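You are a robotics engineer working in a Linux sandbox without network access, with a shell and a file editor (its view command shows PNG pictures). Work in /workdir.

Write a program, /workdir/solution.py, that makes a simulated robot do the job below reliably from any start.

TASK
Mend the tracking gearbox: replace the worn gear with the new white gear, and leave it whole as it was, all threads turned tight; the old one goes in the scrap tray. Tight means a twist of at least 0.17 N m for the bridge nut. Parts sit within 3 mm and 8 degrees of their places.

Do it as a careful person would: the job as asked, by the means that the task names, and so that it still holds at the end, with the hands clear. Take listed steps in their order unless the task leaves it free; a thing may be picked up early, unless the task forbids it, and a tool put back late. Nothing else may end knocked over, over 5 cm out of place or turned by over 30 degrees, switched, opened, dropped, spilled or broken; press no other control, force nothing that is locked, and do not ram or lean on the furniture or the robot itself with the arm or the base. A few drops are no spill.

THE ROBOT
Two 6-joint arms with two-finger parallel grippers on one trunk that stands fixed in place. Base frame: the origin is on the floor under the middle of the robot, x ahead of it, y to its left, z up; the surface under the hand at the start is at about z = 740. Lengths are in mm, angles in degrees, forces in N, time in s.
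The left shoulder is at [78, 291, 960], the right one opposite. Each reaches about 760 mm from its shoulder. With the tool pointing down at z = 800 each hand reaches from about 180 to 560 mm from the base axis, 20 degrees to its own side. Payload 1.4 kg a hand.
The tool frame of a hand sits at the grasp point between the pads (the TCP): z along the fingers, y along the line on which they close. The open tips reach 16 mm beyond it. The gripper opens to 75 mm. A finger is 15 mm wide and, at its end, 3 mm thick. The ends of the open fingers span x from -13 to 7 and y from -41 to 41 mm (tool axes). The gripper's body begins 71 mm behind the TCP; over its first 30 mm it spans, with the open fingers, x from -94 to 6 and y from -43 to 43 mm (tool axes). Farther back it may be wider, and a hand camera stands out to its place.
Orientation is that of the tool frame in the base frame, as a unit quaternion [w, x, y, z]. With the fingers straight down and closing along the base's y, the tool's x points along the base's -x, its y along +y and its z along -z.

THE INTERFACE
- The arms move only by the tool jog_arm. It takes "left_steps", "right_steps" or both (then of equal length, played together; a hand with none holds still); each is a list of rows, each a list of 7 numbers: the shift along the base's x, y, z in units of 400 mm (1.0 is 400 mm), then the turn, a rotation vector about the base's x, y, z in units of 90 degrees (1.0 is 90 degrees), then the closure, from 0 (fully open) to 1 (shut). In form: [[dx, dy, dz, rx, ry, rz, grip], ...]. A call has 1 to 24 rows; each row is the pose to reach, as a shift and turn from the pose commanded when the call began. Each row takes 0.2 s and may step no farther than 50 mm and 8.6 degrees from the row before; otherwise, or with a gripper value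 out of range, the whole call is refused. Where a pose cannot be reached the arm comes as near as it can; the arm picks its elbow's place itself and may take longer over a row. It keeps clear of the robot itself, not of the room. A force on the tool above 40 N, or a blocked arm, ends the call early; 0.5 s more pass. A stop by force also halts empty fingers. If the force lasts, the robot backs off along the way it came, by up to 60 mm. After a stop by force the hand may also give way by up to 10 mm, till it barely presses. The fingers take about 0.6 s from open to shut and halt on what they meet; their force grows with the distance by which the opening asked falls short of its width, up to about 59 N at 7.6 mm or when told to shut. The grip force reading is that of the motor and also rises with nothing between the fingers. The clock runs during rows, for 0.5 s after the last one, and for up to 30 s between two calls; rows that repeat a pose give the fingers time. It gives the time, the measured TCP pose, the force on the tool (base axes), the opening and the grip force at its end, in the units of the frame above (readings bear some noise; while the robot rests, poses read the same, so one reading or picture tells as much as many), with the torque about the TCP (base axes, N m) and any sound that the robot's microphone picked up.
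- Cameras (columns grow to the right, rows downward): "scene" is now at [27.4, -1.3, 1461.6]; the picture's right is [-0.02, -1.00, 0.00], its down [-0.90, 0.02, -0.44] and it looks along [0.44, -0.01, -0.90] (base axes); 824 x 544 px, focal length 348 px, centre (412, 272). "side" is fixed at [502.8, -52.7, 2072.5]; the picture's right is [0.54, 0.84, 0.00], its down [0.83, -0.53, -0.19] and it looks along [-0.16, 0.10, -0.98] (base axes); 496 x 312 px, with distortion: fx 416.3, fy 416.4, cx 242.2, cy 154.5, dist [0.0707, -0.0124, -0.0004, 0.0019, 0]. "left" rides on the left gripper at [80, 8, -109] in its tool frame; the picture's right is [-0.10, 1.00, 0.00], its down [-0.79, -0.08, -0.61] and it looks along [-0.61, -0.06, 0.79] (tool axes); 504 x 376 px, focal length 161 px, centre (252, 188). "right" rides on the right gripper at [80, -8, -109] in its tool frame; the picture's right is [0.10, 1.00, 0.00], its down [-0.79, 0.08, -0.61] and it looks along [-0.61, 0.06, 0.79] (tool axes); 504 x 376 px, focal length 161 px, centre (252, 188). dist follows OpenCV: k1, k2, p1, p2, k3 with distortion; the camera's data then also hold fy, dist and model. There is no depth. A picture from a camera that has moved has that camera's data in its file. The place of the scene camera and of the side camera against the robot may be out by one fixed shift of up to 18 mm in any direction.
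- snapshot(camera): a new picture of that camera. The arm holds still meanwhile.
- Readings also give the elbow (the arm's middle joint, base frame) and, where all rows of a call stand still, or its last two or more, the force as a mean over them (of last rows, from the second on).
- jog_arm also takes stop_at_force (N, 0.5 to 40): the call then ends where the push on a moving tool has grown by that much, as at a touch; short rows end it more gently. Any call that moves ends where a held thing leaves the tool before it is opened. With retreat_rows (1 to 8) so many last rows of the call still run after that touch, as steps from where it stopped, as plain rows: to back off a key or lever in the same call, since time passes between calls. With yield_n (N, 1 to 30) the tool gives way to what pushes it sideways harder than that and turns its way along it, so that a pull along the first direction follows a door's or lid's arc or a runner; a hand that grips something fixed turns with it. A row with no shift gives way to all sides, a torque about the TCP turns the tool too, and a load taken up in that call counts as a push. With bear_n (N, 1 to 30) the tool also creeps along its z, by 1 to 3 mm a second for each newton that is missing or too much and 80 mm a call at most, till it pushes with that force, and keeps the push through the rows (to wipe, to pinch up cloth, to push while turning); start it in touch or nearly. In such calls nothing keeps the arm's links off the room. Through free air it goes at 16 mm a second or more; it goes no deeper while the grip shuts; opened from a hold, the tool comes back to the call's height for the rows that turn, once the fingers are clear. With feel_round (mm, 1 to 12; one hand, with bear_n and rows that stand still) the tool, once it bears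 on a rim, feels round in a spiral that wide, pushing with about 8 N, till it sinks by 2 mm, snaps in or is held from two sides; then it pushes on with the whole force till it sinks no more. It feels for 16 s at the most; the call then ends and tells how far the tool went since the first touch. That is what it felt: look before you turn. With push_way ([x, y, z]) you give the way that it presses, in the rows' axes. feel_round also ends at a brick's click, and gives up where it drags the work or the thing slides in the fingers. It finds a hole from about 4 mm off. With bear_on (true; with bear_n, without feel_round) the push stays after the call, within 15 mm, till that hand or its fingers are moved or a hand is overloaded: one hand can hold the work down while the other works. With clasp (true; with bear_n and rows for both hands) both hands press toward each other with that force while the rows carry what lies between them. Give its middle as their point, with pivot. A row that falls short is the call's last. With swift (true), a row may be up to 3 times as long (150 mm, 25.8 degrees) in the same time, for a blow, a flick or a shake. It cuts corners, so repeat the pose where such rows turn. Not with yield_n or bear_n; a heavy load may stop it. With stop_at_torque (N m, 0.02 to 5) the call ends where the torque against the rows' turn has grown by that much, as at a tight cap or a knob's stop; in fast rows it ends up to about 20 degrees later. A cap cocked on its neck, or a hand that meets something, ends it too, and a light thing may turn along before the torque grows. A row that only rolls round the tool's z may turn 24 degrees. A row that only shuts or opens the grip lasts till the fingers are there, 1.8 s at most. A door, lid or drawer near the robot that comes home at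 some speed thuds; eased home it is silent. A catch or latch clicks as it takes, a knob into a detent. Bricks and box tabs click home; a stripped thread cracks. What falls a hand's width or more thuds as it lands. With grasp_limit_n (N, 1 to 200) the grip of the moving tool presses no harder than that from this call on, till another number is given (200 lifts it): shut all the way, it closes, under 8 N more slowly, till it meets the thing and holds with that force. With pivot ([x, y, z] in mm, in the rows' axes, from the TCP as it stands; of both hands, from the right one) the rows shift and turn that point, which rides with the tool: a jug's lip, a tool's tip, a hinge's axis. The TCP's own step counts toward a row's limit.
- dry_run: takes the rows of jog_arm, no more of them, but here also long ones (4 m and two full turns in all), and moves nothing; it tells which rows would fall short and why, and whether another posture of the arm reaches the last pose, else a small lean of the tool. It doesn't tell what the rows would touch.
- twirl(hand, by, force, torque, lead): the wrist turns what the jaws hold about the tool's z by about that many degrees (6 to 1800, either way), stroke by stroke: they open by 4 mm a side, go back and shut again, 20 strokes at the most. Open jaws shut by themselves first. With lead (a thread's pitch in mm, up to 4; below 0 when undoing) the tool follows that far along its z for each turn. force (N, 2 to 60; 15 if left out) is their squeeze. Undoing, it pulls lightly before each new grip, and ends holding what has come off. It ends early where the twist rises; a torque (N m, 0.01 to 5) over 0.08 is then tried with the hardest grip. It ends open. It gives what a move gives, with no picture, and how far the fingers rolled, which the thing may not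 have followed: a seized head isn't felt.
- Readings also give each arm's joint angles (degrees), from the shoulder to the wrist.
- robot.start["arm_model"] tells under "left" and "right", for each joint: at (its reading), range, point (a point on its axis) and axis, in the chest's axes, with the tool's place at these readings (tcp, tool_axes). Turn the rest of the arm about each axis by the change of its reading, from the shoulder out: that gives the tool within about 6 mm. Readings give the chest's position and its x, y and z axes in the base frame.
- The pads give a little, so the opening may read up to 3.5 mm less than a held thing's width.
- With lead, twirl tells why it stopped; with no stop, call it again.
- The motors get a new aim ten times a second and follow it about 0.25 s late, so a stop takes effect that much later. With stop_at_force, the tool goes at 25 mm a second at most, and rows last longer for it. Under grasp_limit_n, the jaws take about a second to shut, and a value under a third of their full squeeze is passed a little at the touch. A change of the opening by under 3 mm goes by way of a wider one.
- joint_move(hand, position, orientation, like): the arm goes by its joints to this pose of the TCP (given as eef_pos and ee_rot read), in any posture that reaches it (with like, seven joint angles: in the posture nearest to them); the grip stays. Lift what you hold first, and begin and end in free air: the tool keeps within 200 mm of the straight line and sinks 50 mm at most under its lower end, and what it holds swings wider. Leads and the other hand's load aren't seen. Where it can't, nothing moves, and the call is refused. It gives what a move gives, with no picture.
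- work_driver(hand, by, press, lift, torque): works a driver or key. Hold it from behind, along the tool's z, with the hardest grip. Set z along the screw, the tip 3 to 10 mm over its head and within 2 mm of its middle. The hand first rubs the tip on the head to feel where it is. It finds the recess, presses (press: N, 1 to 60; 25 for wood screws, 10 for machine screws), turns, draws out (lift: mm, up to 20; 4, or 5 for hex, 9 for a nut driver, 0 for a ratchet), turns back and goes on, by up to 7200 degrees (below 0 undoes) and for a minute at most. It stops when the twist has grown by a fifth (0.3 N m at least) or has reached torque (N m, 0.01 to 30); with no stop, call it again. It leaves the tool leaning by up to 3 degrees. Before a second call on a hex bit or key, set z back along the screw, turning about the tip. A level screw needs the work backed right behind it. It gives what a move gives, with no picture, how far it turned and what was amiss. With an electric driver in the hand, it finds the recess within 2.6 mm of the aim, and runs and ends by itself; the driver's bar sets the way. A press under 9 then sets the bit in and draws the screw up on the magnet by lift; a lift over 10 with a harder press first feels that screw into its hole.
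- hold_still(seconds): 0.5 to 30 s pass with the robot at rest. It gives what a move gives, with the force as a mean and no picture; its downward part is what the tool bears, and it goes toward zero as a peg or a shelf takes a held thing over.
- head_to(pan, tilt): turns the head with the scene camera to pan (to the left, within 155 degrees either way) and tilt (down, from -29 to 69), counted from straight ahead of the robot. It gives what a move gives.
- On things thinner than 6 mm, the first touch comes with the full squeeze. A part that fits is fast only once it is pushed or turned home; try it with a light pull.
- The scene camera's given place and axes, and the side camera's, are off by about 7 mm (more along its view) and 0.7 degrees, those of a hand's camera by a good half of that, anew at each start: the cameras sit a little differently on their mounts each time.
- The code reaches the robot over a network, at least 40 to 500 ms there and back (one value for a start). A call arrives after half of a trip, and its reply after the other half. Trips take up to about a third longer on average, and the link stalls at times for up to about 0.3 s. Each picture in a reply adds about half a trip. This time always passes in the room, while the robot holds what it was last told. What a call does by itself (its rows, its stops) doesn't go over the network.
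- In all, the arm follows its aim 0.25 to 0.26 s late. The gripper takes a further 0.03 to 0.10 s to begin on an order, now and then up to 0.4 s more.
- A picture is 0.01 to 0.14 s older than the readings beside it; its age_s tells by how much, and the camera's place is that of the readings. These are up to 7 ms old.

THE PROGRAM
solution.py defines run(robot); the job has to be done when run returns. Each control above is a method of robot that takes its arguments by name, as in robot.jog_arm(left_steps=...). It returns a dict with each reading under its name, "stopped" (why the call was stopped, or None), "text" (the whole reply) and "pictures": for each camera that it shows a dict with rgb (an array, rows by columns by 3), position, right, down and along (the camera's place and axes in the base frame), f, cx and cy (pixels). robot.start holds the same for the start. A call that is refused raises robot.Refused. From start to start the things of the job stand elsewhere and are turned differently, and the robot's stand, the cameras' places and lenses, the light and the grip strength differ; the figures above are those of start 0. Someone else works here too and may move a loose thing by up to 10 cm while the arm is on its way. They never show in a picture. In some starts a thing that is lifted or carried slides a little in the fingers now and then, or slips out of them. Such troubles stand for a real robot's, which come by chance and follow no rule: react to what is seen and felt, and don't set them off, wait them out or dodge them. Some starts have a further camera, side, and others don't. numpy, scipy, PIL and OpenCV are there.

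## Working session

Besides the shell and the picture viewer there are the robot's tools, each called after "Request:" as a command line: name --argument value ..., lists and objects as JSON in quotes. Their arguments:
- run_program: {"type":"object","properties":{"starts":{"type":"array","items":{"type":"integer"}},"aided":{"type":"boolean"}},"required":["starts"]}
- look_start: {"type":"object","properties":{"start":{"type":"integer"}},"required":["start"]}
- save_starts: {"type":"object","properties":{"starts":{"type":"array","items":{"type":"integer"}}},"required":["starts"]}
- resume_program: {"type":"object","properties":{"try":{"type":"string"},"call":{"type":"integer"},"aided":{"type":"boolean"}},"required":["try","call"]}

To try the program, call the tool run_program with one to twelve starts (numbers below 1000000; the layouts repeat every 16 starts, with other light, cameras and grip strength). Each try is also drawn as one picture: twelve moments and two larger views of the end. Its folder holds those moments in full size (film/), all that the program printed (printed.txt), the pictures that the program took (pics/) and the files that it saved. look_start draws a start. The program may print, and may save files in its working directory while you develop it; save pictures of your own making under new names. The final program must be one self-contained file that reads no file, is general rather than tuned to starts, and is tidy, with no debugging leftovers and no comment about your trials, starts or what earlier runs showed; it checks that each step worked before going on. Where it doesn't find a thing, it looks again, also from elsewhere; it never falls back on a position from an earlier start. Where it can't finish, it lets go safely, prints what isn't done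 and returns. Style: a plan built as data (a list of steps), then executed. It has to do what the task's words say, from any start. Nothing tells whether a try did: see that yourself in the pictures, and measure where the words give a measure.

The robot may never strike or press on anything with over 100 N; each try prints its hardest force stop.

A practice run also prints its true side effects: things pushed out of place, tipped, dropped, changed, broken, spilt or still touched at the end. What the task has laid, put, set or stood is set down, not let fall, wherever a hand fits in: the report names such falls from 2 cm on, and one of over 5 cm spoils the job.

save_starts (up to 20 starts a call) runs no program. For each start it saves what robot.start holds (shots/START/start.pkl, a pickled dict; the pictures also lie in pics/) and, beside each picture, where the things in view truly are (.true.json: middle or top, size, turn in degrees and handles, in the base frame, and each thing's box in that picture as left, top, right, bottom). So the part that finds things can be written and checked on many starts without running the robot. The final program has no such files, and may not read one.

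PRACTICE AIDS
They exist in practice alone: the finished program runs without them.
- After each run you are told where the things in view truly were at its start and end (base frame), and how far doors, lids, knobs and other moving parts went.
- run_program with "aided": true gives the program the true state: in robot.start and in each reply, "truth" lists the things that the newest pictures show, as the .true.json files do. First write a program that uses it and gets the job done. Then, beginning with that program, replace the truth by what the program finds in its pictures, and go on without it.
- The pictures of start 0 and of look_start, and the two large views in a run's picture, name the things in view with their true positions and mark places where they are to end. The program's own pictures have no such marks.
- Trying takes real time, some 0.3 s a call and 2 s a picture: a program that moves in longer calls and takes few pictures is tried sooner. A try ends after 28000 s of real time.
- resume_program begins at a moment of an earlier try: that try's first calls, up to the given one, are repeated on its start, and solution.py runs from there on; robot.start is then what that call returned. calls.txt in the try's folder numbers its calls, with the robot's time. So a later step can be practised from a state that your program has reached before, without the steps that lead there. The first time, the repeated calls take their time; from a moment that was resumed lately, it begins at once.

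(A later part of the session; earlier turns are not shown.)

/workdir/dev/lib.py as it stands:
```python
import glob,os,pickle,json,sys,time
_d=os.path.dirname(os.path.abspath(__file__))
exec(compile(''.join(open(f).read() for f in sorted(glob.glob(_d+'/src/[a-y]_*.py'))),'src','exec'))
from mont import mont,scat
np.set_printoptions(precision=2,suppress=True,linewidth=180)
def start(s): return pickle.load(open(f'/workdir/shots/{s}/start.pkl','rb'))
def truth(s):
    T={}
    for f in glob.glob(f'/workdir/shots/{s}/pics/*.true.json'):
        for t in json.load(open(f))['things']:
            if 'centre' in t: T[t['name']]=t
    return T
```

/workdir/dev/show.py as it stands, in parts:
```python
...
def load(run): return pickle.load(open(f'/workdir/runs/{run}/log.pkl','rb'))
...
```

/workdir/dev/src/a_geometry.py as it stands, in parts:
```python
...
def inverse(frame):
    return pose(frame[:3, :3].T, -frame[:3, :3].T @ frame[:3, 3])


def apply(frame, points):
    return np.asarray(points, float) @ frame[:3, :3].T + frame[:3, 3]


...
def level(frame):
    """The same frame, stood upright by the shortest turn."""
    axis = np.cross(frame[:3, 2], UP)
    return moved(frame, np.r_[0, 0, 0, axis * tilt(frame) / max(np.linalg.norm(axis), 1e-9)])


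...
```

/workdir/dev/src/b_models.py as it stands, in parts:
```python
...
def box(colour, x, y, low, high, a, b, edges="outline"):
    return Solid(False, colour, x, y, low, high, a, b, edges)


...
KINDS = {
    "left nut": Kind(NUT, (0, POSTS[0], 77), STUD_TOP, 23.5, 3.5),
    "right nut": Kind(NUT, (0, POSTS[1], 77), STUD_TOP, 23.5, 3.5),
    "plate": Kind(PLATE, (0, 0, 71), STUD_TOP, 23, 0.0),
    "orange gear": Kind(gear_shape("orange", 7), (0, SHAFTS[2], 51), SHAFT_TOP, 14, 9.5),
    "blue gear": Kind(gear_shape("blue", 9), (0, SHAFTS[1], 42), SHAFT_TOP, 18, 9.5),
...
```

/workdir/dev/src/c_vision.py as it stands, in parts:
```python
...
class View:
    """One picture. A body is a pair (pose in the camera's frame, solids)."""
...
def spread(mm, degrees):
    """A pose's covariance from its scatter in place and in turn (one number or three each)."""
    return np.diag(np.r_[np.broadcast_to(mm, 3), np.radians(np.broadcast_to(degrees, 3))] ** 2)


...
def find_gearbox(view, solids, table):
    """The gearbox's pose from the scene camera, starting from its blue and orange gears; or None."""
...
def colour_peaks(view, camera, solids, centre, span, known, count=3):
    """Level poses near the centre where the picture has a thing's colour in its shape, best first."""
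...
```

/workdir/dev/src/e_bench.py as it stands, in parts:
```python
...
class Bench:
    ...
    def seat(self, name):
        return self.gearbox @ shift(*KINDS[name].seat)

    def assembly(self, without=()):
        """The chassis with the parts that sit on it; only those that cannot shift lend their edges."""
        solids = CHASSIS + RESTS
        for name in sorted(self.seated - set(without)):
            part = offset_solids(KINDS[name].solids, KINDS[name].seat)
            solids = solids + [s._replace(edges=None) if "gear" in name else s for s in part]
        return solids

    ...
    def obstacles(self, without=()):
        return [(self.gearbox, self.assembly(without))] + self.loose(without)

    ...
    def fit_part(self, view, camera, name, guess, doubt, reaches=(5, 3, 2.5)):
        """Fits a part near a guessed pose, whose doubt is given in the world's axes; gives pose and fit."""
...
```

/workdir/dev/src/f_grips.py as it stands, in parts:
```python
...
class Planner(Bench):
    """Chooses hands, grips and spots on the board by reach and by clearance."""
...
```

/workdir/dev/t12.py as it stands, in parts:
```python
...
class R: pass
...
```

View /workdir/start0/pics/000_scene.png

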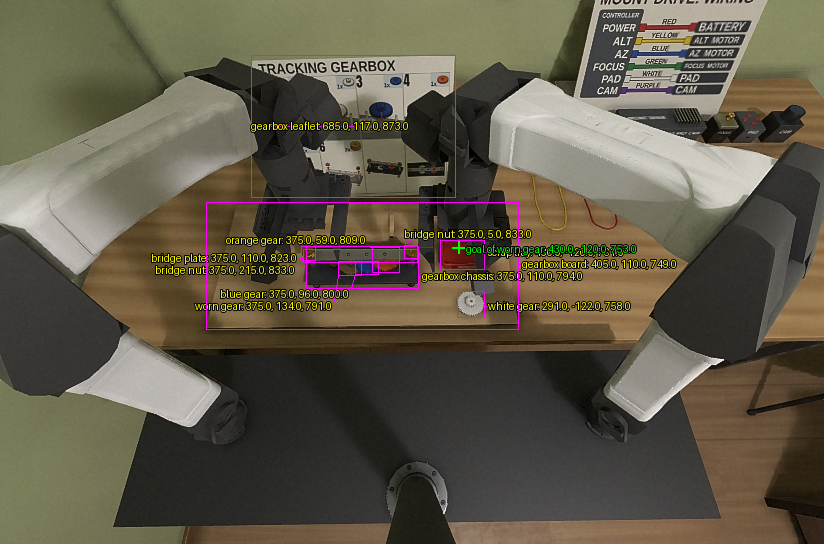

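```bash
cd /workdir; cat dev/exp/e5.py; for s in 0 1 12 14 5 7; do echo == $s; cat runs/011_start$s/trace.txt 2>/dev/null | cut -c1-200 | tail -42; done | head -230
```

```text
import traceback, sys
def run(robot):
    robot = Spy(robot)
    job = Job(robot); S = start_number()
    out = sys.stdout; sys.stdout = open("trace.txt", "w", buffering=1)
    try:
        try: job.survey()
        except Trouble as t: print(t)
        name = "left nut"; kind = KINDS[name]
        swing = job.choose_swing(name); hand = swing.hand; seat = job.seat(name); c = seat[:3, 3]
        mid = np.mean(swing.yaws)
        job.call_up(hand)
        job.reach_for(name, swing._replace(yaws=[mid + 10]))
        start = grip_pose(seat, kind, mid + 10, swing.lean)
        def go(angles, **o):
            hand.follow(hand.orbit(start, c, angles, 0), touching=True, **o)
            job.say("turn", name, float(angles[-1]), "yaw %.1f" % (np.degrees(heading(hand.tool) - heading(start))), "J6lag %.2f" % np.degrees(difference(hand.command, hand.chain.forward(hand.joints)[0])[5]), "grip", hand.reply[hand.side + "_gripper_force"])
        hand.fingers(0)
        if S == 0:
            for a in list(range(1, 8)) + [10, 15, 20, 30, 40, 50]: go([a, a, a])
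            for a in list(range(44, -50, -4)): go([a, a, a])
        else:
            go(list(np.linspace(7, 70, 10)))
        if S == 1:
            for tq, a0 in ((0.1, 70), (0.15, 30), (0.2, 20), (0.3, 10), (0.5, 0)):
                now = np.degrees(heading(hand.tool) - heading(start))
                go(list(np.linspace(now - 4, now - 80, 20)), stop_at_torque=tq)
        if S == 5:
            go(list(np.linspace(50, -90, 7)), swift=True)
            for k in range(3):
                hand.follow([hand.joints, 38.0] + hand.orbit(start, c, np.linspace(-90, 70, 8), 0) + [0.0], swift=True)
                go(list(np.linspace(50, -90, 7)), swift=True)
        if S == 7:
            for k in range(4):
                go(list(np.linspace(65, -50, 22)))
                r = robot.hold_still(seconds=2); print(r["left_moment"], r["right_moment"])
                hand.follow([hand.joints, 38.0] + hand.orbit(start, c, np.linspace(-50, 70, 6), 0) + [0.0], swift=True)
        if S == 12:
            for f in (10, 20, 30, 40, 50, 200):
                hand.follow([hand.joints, 38.0] + hand.orbit(start, c, np.linspace(np.degrees(heading(hand.tool) - heading(start)), 70, 6), 0), swift=True)
                hand.fingers(0, f); print("force", f)
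                go(list(np.linspace(65, -20, 16)))
        if S == 14:
            for tq in (0.17, 0.25, 0.4):
                r = robot.twirl(hand=hand.side, by=120, force=15, torque=tq, lead=1.0); hand.note(r); job.say("twirl", name, tq)
        mark(job, "end")
    except Exception:
        traceback.print_exc(file=sys.stdout); print("FAILED", sys.exc_info()[1], file=out)
    finally:
        dump(); sys.stdout = out
== 0
the tray was not found
  11 reach left nut [ -0.8   1.5 -35.7   0.2   0.   -0.1] gap 38.0 Fz 2 Mz 0.04 | true [  0 105  84] yaw -90 tilt 0 err [0.  0.  0.4] mytilt 0.0
  13 reach left nut [ 0.2 -0.6 -0.1 -0.1 -0.1 -0.1] gap 38.0 Fz 1 Mz 0.02 | true [  0 105  84] yaw -90 tilt 0 err [0.  0.  0.4] mytilt 0.0
  15 turn left nut 1.0 yaw 0.7 J6lag 0.56 grip 58.8 gap 23.6 Fz -2 Mz -0.05 | true [  0 105  84] yaw -90 tilt 0 err [0.  0.  0.4] mytilt 0.0
  16 turn left nut 2.0 yaw 1.2 J6lag 1.04 grip 59.8 gap 23.6 Fz -3 Mz -0.11 | true [  0 105  84] yaw -89 tilt 0 err [0.  0.  0.4] mytilt 0.0
  17 turn left nut 3.0 yaw 2.2 J6lag 0.91 grip 58.7 gap 23.6 Fz -1 Mz -0.09 | true [  0 105  84] yaw -88 tilt 0 err [0.  0.  0.4] mytilt 0.0
  18 turn left nut 4.0 yaw 3.2 J6lag 1.04 grip 59.5 gap 23.6 Fz -2 Mz -0.12 | true [  0 105  84] yaw -87 tilt 0 err [0.  0.  0.4] mytilt 0.0
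  19 turn left nut 5.0 yaw 4.0 J6lag 1.14 grip 59.0 gap 23.6 Fz 0 Mz -0.15 | true [  0 105  84] yaw -86 tilt 0 err [0.  0.  0.4] mytilt 0.0
  20 turn left nut 6.0 yaw 5.3 J6lag 1.02 grip 59.2 gap 23.6 Fz -2 Mz -0.12 | true [  0 105  84] yaw -85 tilt 0 err [0.  0.  0.4] mytilt 0.0
  21 turn left nut 7.0 yaw 6.4 J6lag 0.92 grip 58.9 gap 23.6 Fz 1 Mz -0.12 | true [  0 105  84] yaw -84 tilt 0 err [0.  0.  0.4] mytilt 0.0
  22 turn left nut 10.0 yaw 9.3 J6lag 1.15 grip 58.7 gap 23.6 Fz -1 Mz -0.09 | true [  0 105  84] yaw -81 tilt 0 err [0.  0.  0.4] mytilt 0.0
  23 turn left nut 15.0 yaw 14.7 J6lag 0.77 grip 59.1 gap 23.6 Fz -1 Mz -0.11 | true [  0 105  84] yaw -75 tilt 0 err [0.  0.  0.4] mytilt 0.0
  24 turn left nut 20.0 yaw 19.6 J6lag 0.85 grip 58.9 gap 23.6 Fz -1 Mz -0.05 | true [  0 105  84] yaw -70 tilt 0 err [0.  0.  0.4] mytilt 0.0
  25 turn left nut 30.0 yaw 29.4 J6lag 1.02 grip 58.5 gap 23.6 Fz -0 Mz -0.04 | true [  0 105  85] yaw -60 tilt 0 err [ 0.   0.  -0.6] mytilt 0.0
  26 turn left nut 40.0 yaw 39.9 J6lag 0.56 grip 59.1 gap 23.6 Fz -1 Mz -0.04 | true [  0 105  85] yaw -50 tilt 0 err [ 0.   0.  -0.6] mytilt 0.0
  27 turn left nut 50.0 yaw 49.8 J6lag 0.63 grip 59.4 gap 23.6 Fz -1 Mz -0.03 | true [  0 105  85] yaw -40 tilt 0 err [ 0.   0.  -0.6] mytilt 0.0
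  28 turn left nut 44.0 yaw 44.1 J6lag -0.52 grip 59.3 gap 23.6 Fz -0 Mz 0.07 | true [  0 105  85] yaw -45 tilt 0 err [ 0.   0.  -0.6] mytilt 0.0
  29 turn left nut 40.0 yaw 40.3 J6lag -0.73 grip 59.3 gap 23.6 Fz -2 Mz 0.01 | true [  0 105  85] yaw -49 tilt 0 err [ 0.   0.  -0.6] mytilt 0.0
  30 turn left nut 36.0 yaw 36.3 J6lag -0.77 grip 59.3 gap 23.6 Fz -2 Mz 0.06 | true [  0 105  85] yaw -53 tilt 0 err [ 0.   0.  -0.6] mytilt 0.0
  31 turn left nut 32.0 yaw 32.3 J6lag -0.75 grip 59.2 gap 23.6 Fz -0 Mz 0.06 | true [  0 105  85] yaw -57 tilt 0 err [ 0.   0.  -0.6] mytilt 0.0
  32 turn left nut 28.0 yaw 28.1 J6lag -0.53 grip 59.0 gap 23.6 Fz -0 Mz 0.10 | true [  0 105  85] yaw -61 tilt 0 err [ 0.   0.  -0.6] mytilt 0.0
  33 turn left nut 24.0 yaw 24.2 J6lag -0.64 grip 59.0 gap 23.6 Fz -1 Mz 0.06 | true [  0 105  84] yaw -65 tilt 0 err [0.  0.  0.4] mytilt 0.0
  34 turn left nut 20.0 yaw 20.1 J6lag -0.53 grip 59.0 gap 23.6 Fz -1 Mz 0.03 | true [  0 105  84] yaw -69 tilt 0 err [0.  0.  0.4] mytilt 0.0
  35 turn left nut 16.0 yaw 16.6 J6lag -1.02 grip 59.0 gap 23.6 Fz -1 Mz 0.04 | true [  0 105  84] yaw -73 tilt 0 err [0.  0.  0.4] mytilt 0.0
  36 turn left nut 12.0 yaw 12.5 J6lag -0.92 grip 59.0 gap 23.6 Fz -1 Mz 0.04 | true [  0 105  84] yaw -77 tilt 0 err [0.  0.  0.4] mytilt 0.0
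  37 turn left nut 8.0 yaw 8.5 J6lag -0.99 grip 58.5 gap 23.6 Fz -2 Mz 0.07 | true [  0 105  84] yaw -81 tilt 0 err [0.  0.  0.4] mytilt 0.0
  38 turn left nut 4.0 yaw 4.6 J6lag -1.05 grip 59.5 gap 23.6 Fz -1 Mz 0.10 | true [  0 105  84] yaw -85 tilt 0 err [0.  0.  0.4] mytilt 0.0
  39 turn left nut 0.0 yaw 0.8 J6lag -1.22 grip 58.8 gap 23.6 Fz -2 Mz 0.08 | true [  0 105  84] yaw -88 tilt 0 err [0.  0.  0.4] mytilt 0.0
  40 turn left nut -4.0 yaw -3.0 J6lag -1.50 grip 58.9 gap 23.6 Fz -2 Mz 0.09 | true [  0 105  84] yaw -92 tilt 0 err [0.  0.  0.4] mytilt 0.0
  41 turn left nut -8.0 yaw -7.1 J6lag -1.36 grip 59.1 gap 23.6 Fz -2 Mz 0.13 | true [  0 105  84] yaw -96 tilt 0 err [0.  0.  0.4] mytilt 0.0
  42 turn left nut -12.0 yaw -10.8 J6lag -1.71 grip 59.1 gap 23.6 Fz -2 Mz 0.20 | true [  0 105  84] yaw -100 tilt 0 err [0.  0.  0.4] mytilt 0.0
  43 turn left nut -16.0 yaw -14.2 J6lag -2.24 grip 59.2 gap 23.6 Fz -3 Mz 0.25 | true [  0 105  84] yaw -103 tilt 0 err [0.  0.  0.4] mytilt 0.0
  44 turn left nut -20.0 yaw -17.9 J6lag -2.60 grip 59.3 gap 23.6 Fz -3 Mz 0.26 | true [  0 105  84] yaw -107 tilt 0 err [0.  0.  0.4] mytilt 0.0
  45 turn left nut -24.0 yaw -21.7 J6lag -2.80 grip 59.1 gap 23.6 Fz -1 Mz 0.39 | true [  0 105  84] yaw -110 tilt 0 err [0.  0.  0.4] mytilt 0.0
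  46 turn left nut -28.0 yaw -25.4 J6lag -3.02 grip 59.3 gap 23.4 Fz -2 Mz 0.43 | true [  0 105  84] yaw -112 tilt 0 err [0.  0.  0.4] mytilt 0.0
  47 turn left nut -32.0 yaw -29.5 J6lag -2.94 grip 60.1 gap 23.2 Fz -1 Mz 0.38 | true [  0 105  84] yaw -113 tilt 0 err [0.  0.  0.4] mytilt 0.0
  48 turn left nut -36.0 yaw -33.0 J6lag -3.48 grip 59.0 gap 23.2 Fz 0 Mz 0.45 | true [  0 105  84] yaw -114 tilt 0 err [0.  0.  0.4] mytilt 0.0
  49 turn left nut -40.0 yaw -36.6 J6lag -3.89 grip 59.7 gap 23.2 Fz 0 Mz 0.52 | true [  0 105  84] yaw -117 tilt 0 err [0.  0.  0.4] mytilt 0.0
  50 turn left nut -44.0 yaw -39.9 J6lag -4.57 grip 58.9 gap 23.2 Fz -1 Mz 0.60 | true [  0 105  84] yaw -120 tilt 0 err [0.  0.  0.4] mytilt 0.0
  51 turn left nut -48.0 yaw -43.5 J6lag -4.97 grip 58.9 gap 23.2 Fz -0 Mz 0.75 | true [  0 105  84] yaw -123 tilt 0 err [0.  0.  0.4] mytilt 0.0
MARK end: call 51, sim 68 s, real 175 s
== 1
the tray was not found
  11 reach left nut [  1.3  -1.6 -37.6   0.2   0.1   0.2] gap 38.0 Fz 2 Mz 0.02 | true [  0 105  84] yaw -90 tilt 0 err [-0.   0.   0.4] mytilt 0.0
  13 reach left nut [-0.1 -1.5 -0.6  0.  -0.1 -0.2] gap 38.0 Fz 2 Mz -0.02 | true [  0 105  84] yaw -90 tilt 0 err [-0.   0.   0.4] mytilt 0.0
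  15 turn left nut 70.0 yaw 69.8 J6lag 0.66 grip 54.0 gap 23.6 Fz -0 Mz -0.11 | true [  0 105  85] yaw -21 tilt 0 err [-0.   0.  -0.6] mytilt 0.0
   STOPPED stopped in row 19 (left hand): the torque grew by the amount asked; the commanded pose is now the measured one
   NOTE 16 stopped in row 19 (left hand): the torque grew by the amount asked; the commanded pose is now the measured one
  16 turn left nut -10.2 yaw -0.4 J6lag 0.00 grip 54.2 gap 23.6 Fz 1 Mz 0.01 | true [  0 105  84] yaw -91 tilt 0 err [-0.   0.   0.4] mytilt 0.0
   STOPPED stopped in row 3 (left hand): the torque grew by the amount asked; the commanded pose is now the measured one
   NOTE 17 stopped in row 3 (left hand): the torque grew by the amount asked; the commanded pose is now the measured one
  17 turn left nut -80.4 yaw -3.3 J6lag 0.00 grip 54.4 gap 23.6 Fz -0 Mz -0.03 | true [  0 105  84] yaw -94 tilt 0 err [-0.   0.   0.4] mytilt 0.0
   STOPPED stopped in row 3 (left hand): the torque grew by the amount asked; the commanded pose is now the measured one
   NOTE 18 stopped in row 3 (left hand): the torque grew by the amount asked; the commanded pose is now the measured one
  18 turn left nut -83.3 yaw -7.4 J6lag 0.00 grip 54.2 gap 23.6 Fz -0 Mz -0.03 | true [  0 105  84] yaw -98 tilt 0 err [-0.   0.   0.4] mytilt 0.0
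   STOPPED stopped in row 3 (left hand): the torque grew by the amount asked; the commanded pose is now the measured one
   NOTE 19 stopped in row 3 (left hand): the torque grew by the amount asked; the commanded pose is now the measured one
  19 turn left nut -87.4 yaw -12.9 J6lag 0.00 grip 54.2 gap 23.6 Fz -1 Mz -0.02 | true [  0 105  84] yaw -104 tilt 0 err [-0.   0.   0.4] mytilt 0.0
   STOPPED stopped in row 5 (left hand): the torque grew by the amount asked; the commanded pose is now the measured one
   NOTE 20 stopped in row 5 (left hand): the torque grew by the amount asked; the commanded pose is now the measured one
  20 turn left nut -92.9 yaw -23.9 J6lag 0.00 grip 54.4 gap 23.6 Fz 0 Mz 0.00 | true [  0 105  84] yaw -115 tilt 0 err [-0.   0.   0.4] mytilt 0.0
MARK end: call 20, sim 41 s, real 90 s
== 12
the tray was not found
  11 reach left nut [ -1.7  -1.1 -35.3   0.2   0.3  -0. ] gap 38.0 Fz 2 Mz 0.04 | true [  0 105  84] yaw -90 tilt 0 err [-0.   0.   0.4] mytilt 0.0
  13 reach left nut [-1.1 -1.3 -0.3 -0.  -0.2  0. ] gap 38.0 Fz 2 Mz -0.03 | true [  0 105  84] yaw -90 tilt 0 err [-0.   0.   0.4] mytilt 0.0
  15 turn left nut 70.0 yaw 70.0 J6lag 0.39 grip 57.3 gap 23.5 Fz 0 Mz -0.08 | true [  0 105  85] yaw -20 tilt 0 err [-0.   0.  -0.6] mytilt 0.0
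force 10
  18 turn left nut -20.0 yaw -19.5 J6lag -0.96 grip 10.4 gap 24.2 Fz 2 Mz 0.11 | true [  0 105  84] yaw -95 tilt 0 err [-0.   0.   0.4] mytilt 0.0
force 20
  21 turn left nut -20.0 yaw -18.8 J6lag -1.66 grip 18.5 gap 24.0 Fz 2 Mz 0.16 | true [  0 105  84] yaw -101 tilt 0 err [-0.   0.   0.4] mytilt 0.0
force 30
   STOPPED stopped in row 16 (left hand): the held thing left the tool; the commanded pose is now the measured one
   NOTE 24 stopped in row 16 (left hand): the held thing left the tool; the commanded pose is now the measured one
  24 turn left nut -20.0 yaw -19.7 J6lag 0.00 grip 0.2 gap 0.0 Fz 1 Mz -0.02 | true [  0 105  84] yaw -107 tilt 0 err [-0.   0.   0.4] mytilt 0.0
force 40
  27 turn left nut -20.0 yaw -17.4 J6lag -3.04 grip 32.6 gap 23.5 Fz 2 Mz 0.38 | true [  0 105  84] yaw -110 tilt 0 err [-0.   0.   0.4] mytilt 0.0
force 50
   STOPPED stopped in row 16 (left hand): the held thing left the tool; the commanded pose is now the measured one
   NOTE 30 stopped in row 16 (left hand): the held thing left the tool; the commanded pose is now the measured one
  30 turn left nut -20.0 yaw -7.1 J6lag 0.00 grip 44.0 gap 0.0 Fz 0 Mz -0.02 | true [ -1 106  84] yaw -120 tilt 0 err [ 1.  -1.   0.4] mytilt 0.0
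force 200
  33 turn left nut -20.0 yaw -14.9 J6lag -5.61 grip 56.9 gap 23.8 Fz 3 Mz 0.72 | true [ -1 106  84] yaw -130 tilt 0 err [ 1.  -1.   0.4] mytilt 0.0
MARK end: call 33, sim 73 s, real 153 s
== 14
  11 reach left nut [  0.1  -2.6 -32.9  -0.3   0.4  -0.1] gap 38.0 Fz 0 Mz 0.02 | true [  0 105  84] yaw -90 tilt 0 err [ 0.  -0.   0.4] mytilt 0.0
  13 reach left nut [ 0.6  0.8 -1.1  0.  -0.1 -0.2] gap 38.0 Fz 1 Mz 0.00 | true [  0 105  84] yaw -90 tilt 0 err [ 0.  -0.   0.4] mytilt 0.0
  15 turn left nut 70.0 yaw 69.6 J6lag 0.70 grip 59.9 gap 23.8 Fz 1 Mz -0.11 | true [  0 105  85] yaw -20 tilt 0 err [ 0.  -0.  -0.6] mytilt 0.0
   NOTE 16 fingers rolled: 120.0
   NOTE 16 strokes: 3
  16 twirl left nut 0.2 gap 38.3 Fz 2 Mz 0.02 | true [  0 105  84] yaw -99 tilt 0 err [ 0.  -0.   0.4] mytilt 0.0
   STOPPED the grip shut on nothing
   NOTE 17 fingers rolled: 60.0
   NOTE 17 strokes: 1
   NOTE 17 stopped: the grip shut on nothing
  17 twirl left nut 0.2 gap 41.5 Fz 1 Mz 0.13 | true [  0 105  84] yaw -102 tilt 0 err [ 0.  -0.   0.4] mytilt 0.0
   STOPPED the jaws are shut, and hold nothing
   NOTE 18 fingers rolled: 0.0
   NOTE 18 strokes: 0
   NOTE 18 stopped: the jaws are shut, and hold nothing
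  18 twirl left nut 0.4 gap 38.3 Fz 1 Mz 0.25 | true [  0 105  84] yaw -102 tilt 0 err [ 0.  -0.   0.4] mytilt 0.0
MARK end: call 18, sim 96 s, real 149 s
== 5
the tray was not found
  11 reach left nut [  0.8   1.  -36.1  -0.1  -0.1  -0. ] gap 38.0 Fz 1 Mz 0.06 | true [  0 105  84] yaw -90 tilt 0 err [0.  0.  0.4] mytilt 0.0
  13 reach left nut [ 0.7 -0.7  0.8 -0.2 -0.1  0. ] gap 38.0 Fz 1 Mz 0.02 | true [  0 105  84] yaw -90 tilt 0 err [0.  0.  0.4] mytilt 0.0
  15 turn left nut 70.0 yaw 69.6 J6lag 0.83 grip 59.9 gap 23.8 Fz 1 Mz -0.12 | true [  0 105  85] yaw -20 tilt 0 err [ 0.   0.  -0.6] mytilt 0.0
  16 turn left nut -90.0 yaw -87.6 J6lag -2.76 grip 60.2 gap 22.9 Fz -1 Mz 0.56 | true [  0 105  84] yaw -131 tilt 0 err [0.  0.  0.4] mytilt 0.0
  18 turn left nut -90.0 yaw -87.2 J6lag -3.20 grip 59.8 gap 23.2 Fz -0 Mz 0.37 | true [  0 105  84] yaw -131 tilt 0 err [0.  0.  0.4] mytilt 0.0
   STOPPED stopped in row 6 (left hand): the held thing left the tool; the commanded pose is now the measured one
   NOTE 20 stopped in row 6 (left hand): the held thing left the tool; the commanded pose is now the measured one
  20 turn left nut -90.0 yaw -28.4 J6lag 0.00 grip 42.7 gap 0.0 Fz -1 Mz -0.07 | true [ -1 106  84] yaw -131 tilt 0 err [ 1.  -1.   0.4] mytilt 0.0
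  22 turn left nut -90.0 yaw -85.5 J6lag -4.85 grip 60.3 gap 23.5 Fz -0 Mz 0.44 | true [  0 106  84] yaw -132 tilt 0 err [ 0.  -1.   0.4] mytilt 0.0
MARK end: call 22, sim 46 s, real 93 s
== 7
  11 reach left nut [ -1.3   0.7 -38.1   0.1   0.5  -0.2] gap 38.0 Fz 2 Mz 0.03 | true [  0 105  84] yaw -90 tilt 0 err [ 0.  -0.   0.4] mytilt 0.0
  13 reach left nut [ 0.1  0.1 -0.8 -0.  -0.1  0.1] gap 38.0 Fz 1 Mz 0.05 | true [  0 105  84] yaw -90 tilt 0 err [ 0.  -0.   0.4] mytilt 0.0
  15 turn left nut 70.0 yaw 69.9 J6lag 0.48 grip 55.4 gap 23.8 Fz 0 Mz -0.07 | true [  0 105  85] yaw -20 tilt 0 err [ 0.  -0.  -0.6] mytilt 0.0
  16 turn left nut -50.0 yaw -46.8 J6lag -3.65 grip 54.8 gap 23.5 Fz 1 Mz 0.45 | true [  0 105  84] yaw -125 tilt 0 err [ 0.  -0.   0.4] mytilt 0.0
[0.09, -0.04, 0.4] [0.0, 0.03, -0.04]
   STOPPED stopped in row 16 (left hand): the held thing left the tool; the commanded pose is now the measured one
   NOTE 19 stopped in row 16 (left hand): the held thing left the tool; the commanded pose is now the measured one
  19 turn left nut -50.0 yaw -3.4 J6lag 0.00 grip 42.2 gap 0.0 Fz -0 Mz -0.05 | true [ -2 105  84] yaw -125 tilt 0 err [ 2.  -0.   0.4] mytilt 0.0
[-0.02, -0.06, 0.0] [-0.01, 0.02, 0.01]
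   STOPPED stopped in row 16 (left hand): the held thing left the tool; the commanded pose is now the measured one
   NOTE 22 stopped in row 16 (left hand): the held thing left the tool; the commanded pose is now the measured one
  22 turn left nut -50.0 yaw -4.5 J6lag 0.00 grip 42.4 gap 0.0 Fz 0 Mz 0.02 | true [ -4 105  84] yaw -125 tilt 0 err [ 4.  -0.   0.4] mytilt 0.0
[0.01, -0.04, 0.0] [-0.02, 0.01, 0.03]
   STOPPED stopped in row 16 (left hand): the held thing left the tool; the commanded pose is now the measured one
   NOTE 25 stopped in row 16 (left hand): the held thing left the tool; the commanded pose is now the measured one
  25 turn left nut -50.0 yaw -4.5 J6lag 0.00 grip 42.1 gap 0.0 Fz 0 Mz -0.04 | true [ -5 105  84] yaw -126 tilt 0 err [ 5.  -0.   0.4] mytilt 0.0
[-0.01, -0.03, -0.05] [-0.02, -0.01, 0.01]
MARK end: call 27, sim 65 s, real 141 s
```

```bash
cd /workdir; cat shots/0/pics/000_scene.true.json | python3 -c "
import json,sys
d=json.load(sys.stdin)
for t in d['things']: print(t)
print([k for k in d])"; ls shots; cat dev/t12.py
```

```text
{'name': 'white gear', 'centre': [291.0, -122.0, 758.0], 'size': [54.0, 54.0, 18.0], 'yaw': 78.0, 'tilt': 0, 'foot_top_z': [749.0, 767.0], 'box': [457, 291, 484, 317]}
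{'name': 'blue gear', 'centre': [375.0, 96.0, 800.0], 'size': [54.0, 54.0, 18.0], 'yaw': -86.0, 'tilt': 0, 'foot_top_z': [791.0, 809.0], 'box': [355, 261, 378, 274]}
{'name': 'orange gear', 'centre': [375.0, 59.0, 809.0], 'size': [54.0, 54.0, 18.0], 'yaw': -86.0, 'tilt': 0, 'foot_top_z': [800.0, 818.0], 'box': [372, 247, 399, 272]}
{'name': 'bridge plate', 'centre': [375.0, 110.0, 823.0], 'size': [236.0, 24.0, 6.0], 'yaw': -90.0, 'tilt': 0, 'foot_top_z': [820.0, 826.0], 'box': [303, 249, 417, 262]}
{'name': 'bridge nut', 'centre': [375.0, 215.0, 833.0], 'size': [25.0, 25.0, 15.0], 'yaw': -90.0, 'tilt': 0, 'foot_top_z': [826.0, 841.0], 'box': [301, 246, 315, 260]}
{'name': 'bridge nut', 'centre': [375.0, 5.0, 833.0], 'size': [25.0, 25.0, 15.0], 'yaw': -90.0, 'tilt': 0, 'foot_top_z': [826.0, 841.0], 'box': [404, 245, 417, 258]}
{'name': 'worn gear', 'centre': [375.0, 134.0, 791.0], 'size': [54.0, 54.0, 18.0], 'yaw': -86.0, 'tilt': 0, 'foot_top_z': [782.0, 800.0], 'box': [338, 261, 361, 275]}
{'name': 'scrap tray', 'top': [430.0, -120.0, 753.0], 'size': [104.0, 104.0], 'yaw': -90.0}
{'name': 'gearbox chassis', 'centre': [375.0, 110.0, 794.0], 'size': [240.0, 90.0, 90.0], 'yaw': -90.0, 'tilt': 0, 'foot_top_z': [749.0, 839.0], 'box': [306, 246, 418, 288]}
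{'name': 'gearbox board', 'centre': [405.0, 110.0, 749.0], 'size': [660.0, 320.0, 19.0], 'yaw': -90.0, 'tilt': 0, 'foot_top_z': [740.0, 759.0], 'box': [206, 202, 518, 329]}
{'name': 'scrap tray', 'centre': [430.0, -120.0, 761.0], 'size': [110.0, 110.0, 25.0], 'yaw': -90.0, 'tilt': 0, 'foot_top_z': [749.0, 774.0], 'box': [440, 240, 484, 269]}
{'name': 'gearbox leaflet', 'centre': [685.0, 117.0, 873.0], 'size': [420.0, 193.0, 265.0], 'yaw': -89.0, 'tilt': 0, 'foot_top_z': [740.0, 1005.0], 'box': [251, 55, 455, 197]}
['time_s', 'things']
0
1
10
11
12
13
14
15
2
3
4
5
6
7
8
9
from lib import *
class R: pass
def bench(s,cls=None):
    r=R(); r.start=start(s); T=truth(s); b=(cls or Planner)(r)
    c=T['gearbox chassis']['centre']; b.gearbox=shift(c[0],c[1],749)
    for n in b.seated: b.places[n]=b.seat(n)
    w=T['white gear']; b.places['white gear']=shift(w['centre'][0],w['centre'][1],749)
    if w['tilt']>5: b.places['white gear']=pose(turn([0,-np.radians(w['tilt']),0]),(w['centre'][0]+3,w['centre'][1],748))
    t=T['scrap tray']; b.places['tray']=pose(turn(UP*np.radians(t['yaw'])),(t['centre'][0],t['centre'][1],749))
    return b
def g2s(g): return None if g is None else '%s lean %d cost %.0f yaws %s'%(g.hand.side,g.lean,g.cost,np.round(g.yaws))
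if __name__=='__main__':
  for s in map(int,sys.argv[1:]):
    t0=time.time(); b=bench(s); print('== start',s,b.gearbox[:2,3],'white',b.places['white gear'][:2,3]-b.gearbox[:2,3],'tray',b.places['tray'][:2,3]-b.gearbox[:2,3])
    sw={n:b.choose_swing(n) for n in ('right nut','left nut')}
    b.seated-={'right nut','left nut'}; del b.places['right nut'],b.places['left nut']
    for n in ('plate','right nut','left nut','orange gear','blue gear'):
        if n in sw: print('   swing',g2s(sw[n]))
        spot,both=b.choose_spot(n,b.seat(n),*(([sw[n].hand],[sw[n].lean]) if n in sw else ())); b.hand=both.hand
        print('  ',n,g2s(both),'spot',spot[:2,3]-b.gearbox[:2,3],round(np.degrees(heading(spot))),'%.1fs'%(time.time()-t0))
        b.seated.discard(n); b.places[n]=spot
    print('   worn',g2s(b.choose_grip('worn gear',[b.seat('worn gear'),b.places['tray']@shift(z=4)])))
    b.seated.discard('worn gear'); del b.places['worn gear']
    print('   white',g2s(b.choose_grip('white gear',[b.places['white gear'],b.seat('white gear')])),'%.1fs'%(time.time()-t0))
```

```bash
cd /workdir/dev; python3 show.py 010_start7 131 133 137 139 -s 2 -c 2
```

```text
[3, 5, 7, 9, 11, 13, 15, 17, 40, 42, 46, 48, 50, 52, 54, 77, 79, 83, 85, 87, 90, 92, 96, 98, 100, 103, 105, 109, 111, 113, 116, 118, 122, 124, 126, 129, 131, 133, 137, 139, 141, 144, 146, 148, 153, 155, 157, 160, 162, 164, 169, 171, 173, 176, 178, 180, 186, 188, 190, 193, 195, 197, 202, 204, 206, 209, 211, 213, 248, 251, 253, 256, 258, 260, 295]
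131 worn 34 0.68
131 dark 0 0.0
131 red 132 0.73
133 worn 55 0.65
133 dark 17 1.0
137 dark 0 0.0
139 dark 66 0.78
139 white 84 0.71
```

View /workdir/pics/z.png

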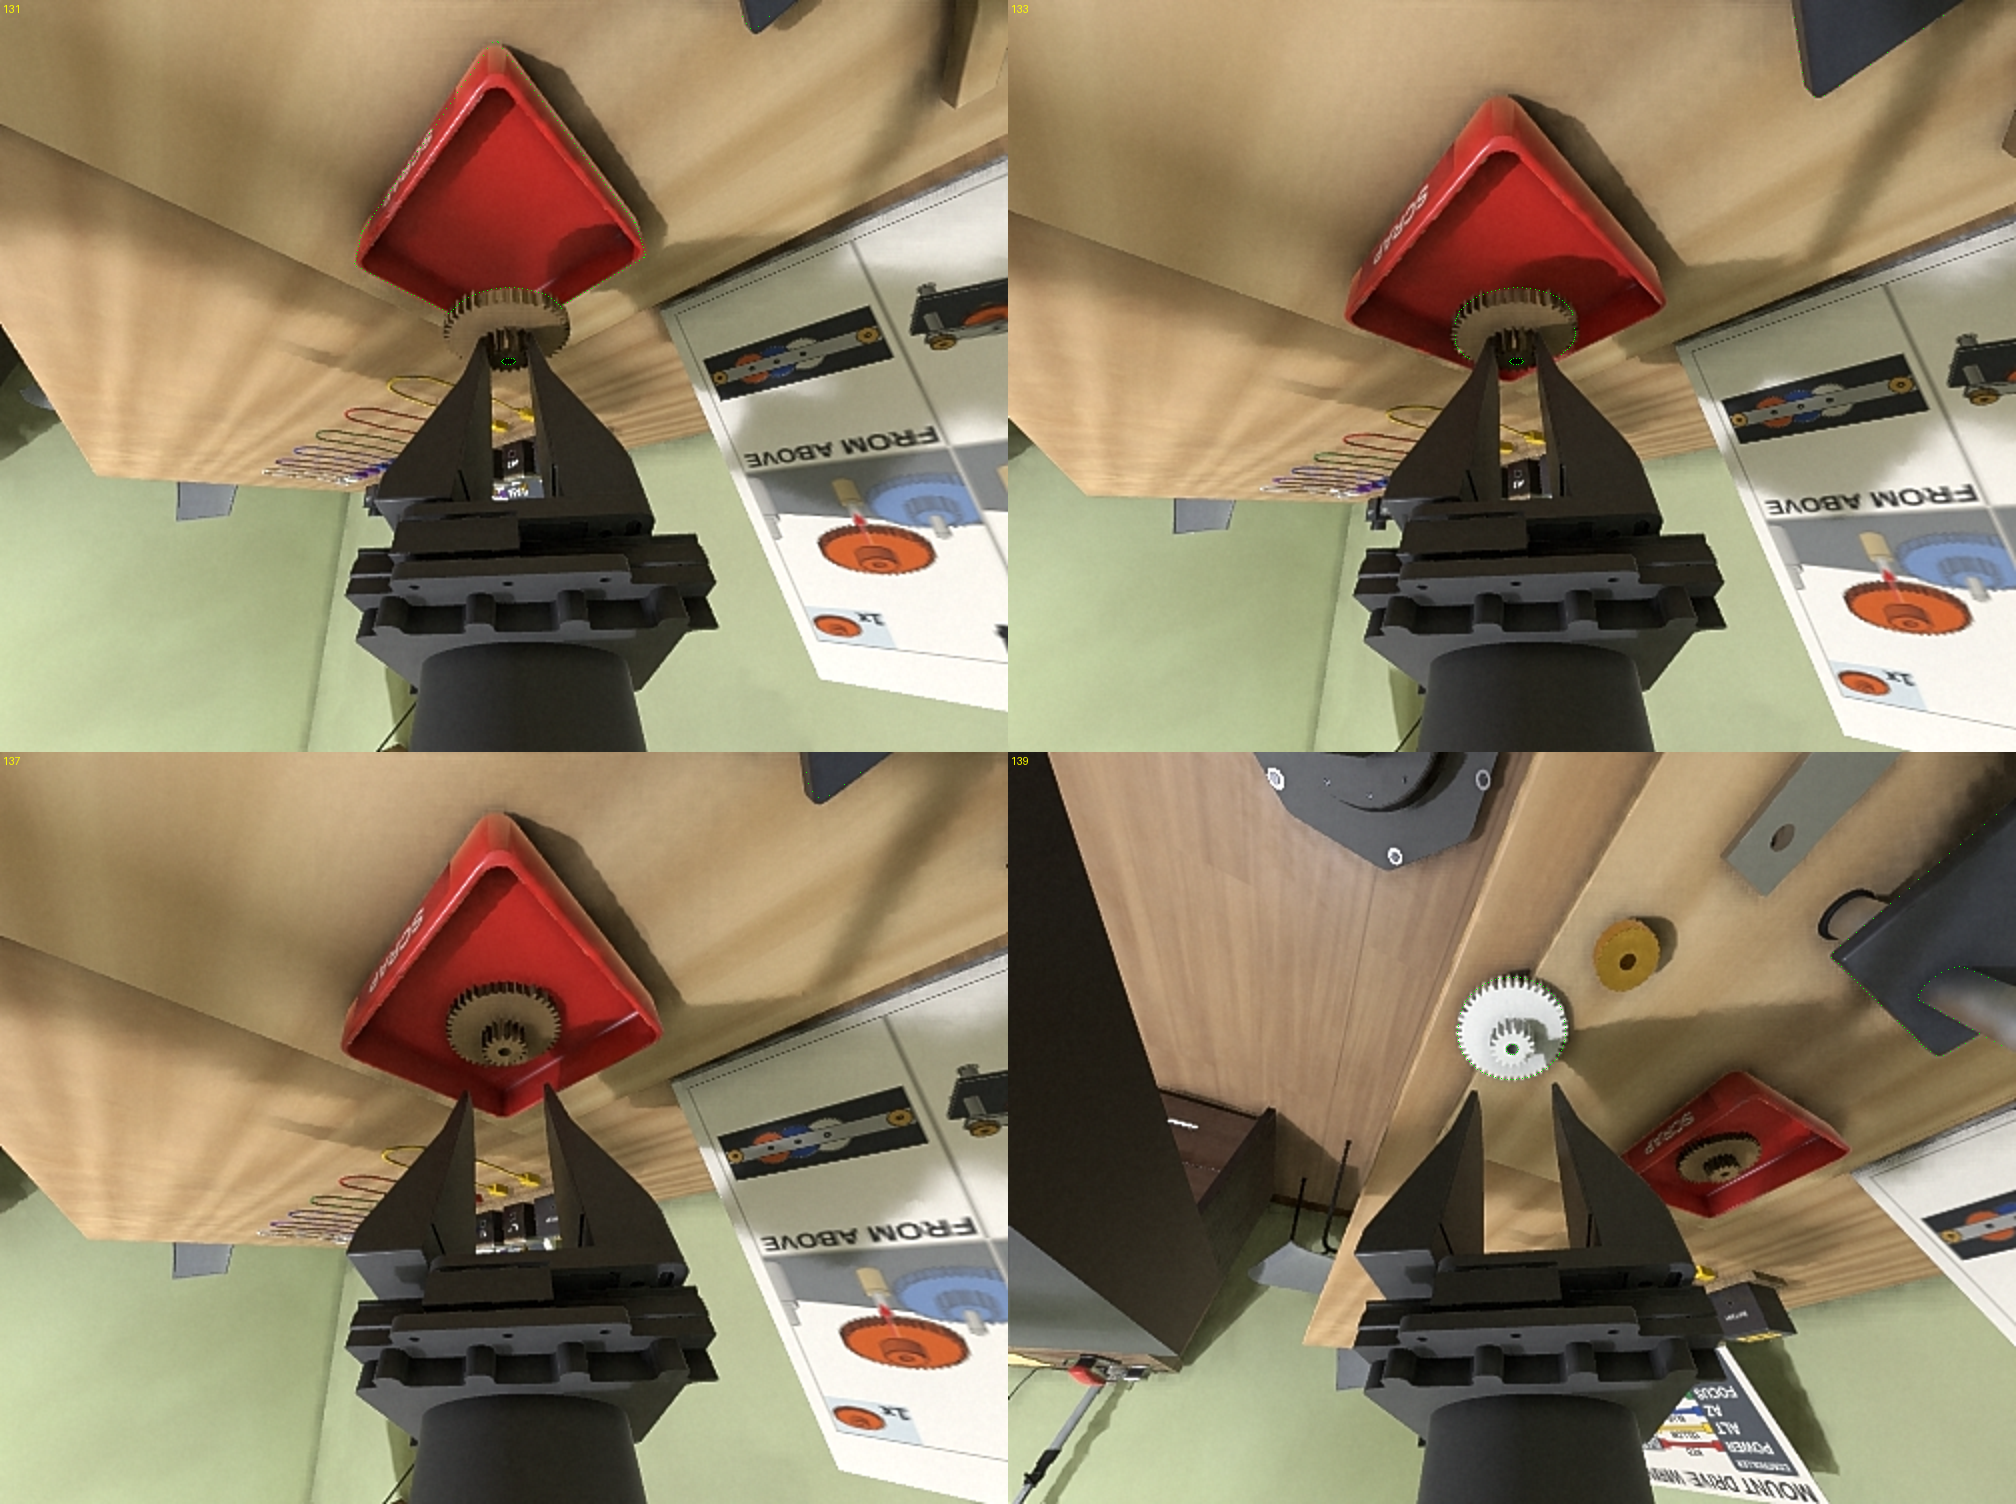

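```bash
cd /workdir/dev; cat > t13.py <<'EOF'
from show import *
import t12
runs=[r for r in sorted(os.listdir('/workdir/runs')) if r[:3] in('009','010','011')]
data=[]
for r in runs:
    try: L=load(r)
    except Exception as e: continue
    for n,name,kw,rep in L['log']:
        if name=='snapshot' and kw['camera']=='scene':
            s=int(r.split('start')[1]); rb=t12.R(); rb.start=start(s); b=Planner(rb); v=View(rep['pictures']['scene'])
            fit=find_gearbox(v,b.assembly(),740); b.gearbox=level(v.given@fit.frame)
            for k in b.seated: b.places[k]=b.seat(k)
            data.append((r,s,b,v,b.gearbox@inverse(fit.frame))); break
def tray(h,lo,hi,c):
    return ([box("red",0,0,0,4,h,h,None)]+[box("red",s*(h-2),0,lo,hi,2,c) for s in(-1,1)]+[box("red",0,s*(h-2),lo,hi,c,2) for s in(-1,1)])
for par in [(55,0,25,55),(54,1,24,50),(53,1,24,50),(53,2,23,50),(52,1,24,49),(53,3,22,50),(51,2,23,48)]:
    KINDS['tray']=KINDS['tray']._replace(solids=tray(*par)); out=[];err=[]
    for r,s,b,v,cam in data:
        T=truth(s); g=colour_peaks(v,cam,KINDS['tray'].solids,apply(b.gearbox,(30,0,0)),380,b.obstacles(['tray']))[0]
        p,f=b.fit_part(v,cam,'tray',g,spread((6,6,1.5),(.4,.4,8)),(7,5,3,2.5)); out.append(f.share)
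        err.append((inverse(b.gearbox)@p)[:2,3]-(np.array(T['scrap tray']['centre'])-T['gearbox chassis']['centre'])[:2])
    print(par,np.array(out),np.mean(err,0),np.std(err,0))
EOF
python3 t13.py
```

```text
(55, 0, 25, 55) [0.52 0.7  0.54 0.7  0.51 0.42 0.48 0.7  0.54 0.68 0.5  0.42 0.48 0.62 0.54 0.72] [2.03 0.01] [0.8  2.61]
(54, 1, 24, 50) [0.96 0.91 0.8  0.96 0.96 0.69 0.84 0.91 0.8  0.97 0.97 0.68 0.83 0.95 0.8  0.96] [0.46 0.07] [0.46 0.79]
(53, 1, 24, 50) [0.96 0.95 0.97 0.95 0.96 0.97 0.89 0.95 0.97 0.95 0.96 0.97 0.89 0.96 0.97 0.96] [ 0.84 -0.62] [0.58 0.51]
(53, 2, 23, 50) [0.95 0.95 0.94 0.95 0.96 0.96 1.   0.95 0.95 0.95 0.95 0.96 1.   0.96 0.95 0.96] [ 1.41 -0.69] [0.47 0.24]
(52, 1, 24, 49) [0.95 0.93 0.89 0.93 0.95 0.91 0.82 0.93 0.89 0.96 0.95 0.91 0.84 0.93 0.89 0.95] [ 1.23 -1.09] [1.17 0.46]
(53, 3, 22, 50) [0.95 0.95 0.95 0.95 0.95 0.96 1.   0.95 0.96 0.95 0.95 0.96 1.   0.96 0.97 0.96] [ 2.   -1.03] [0.55 0.3 ]
(51, 2, 23, 48) [0.96 0.92 0.91 0.93 0.96 0.88 0.89 0.92 0.91 0.93 0.96 0.88 0.89 0.94 0.91 0.93] [ 3.12 -2.69] [0.85 0.47]
```

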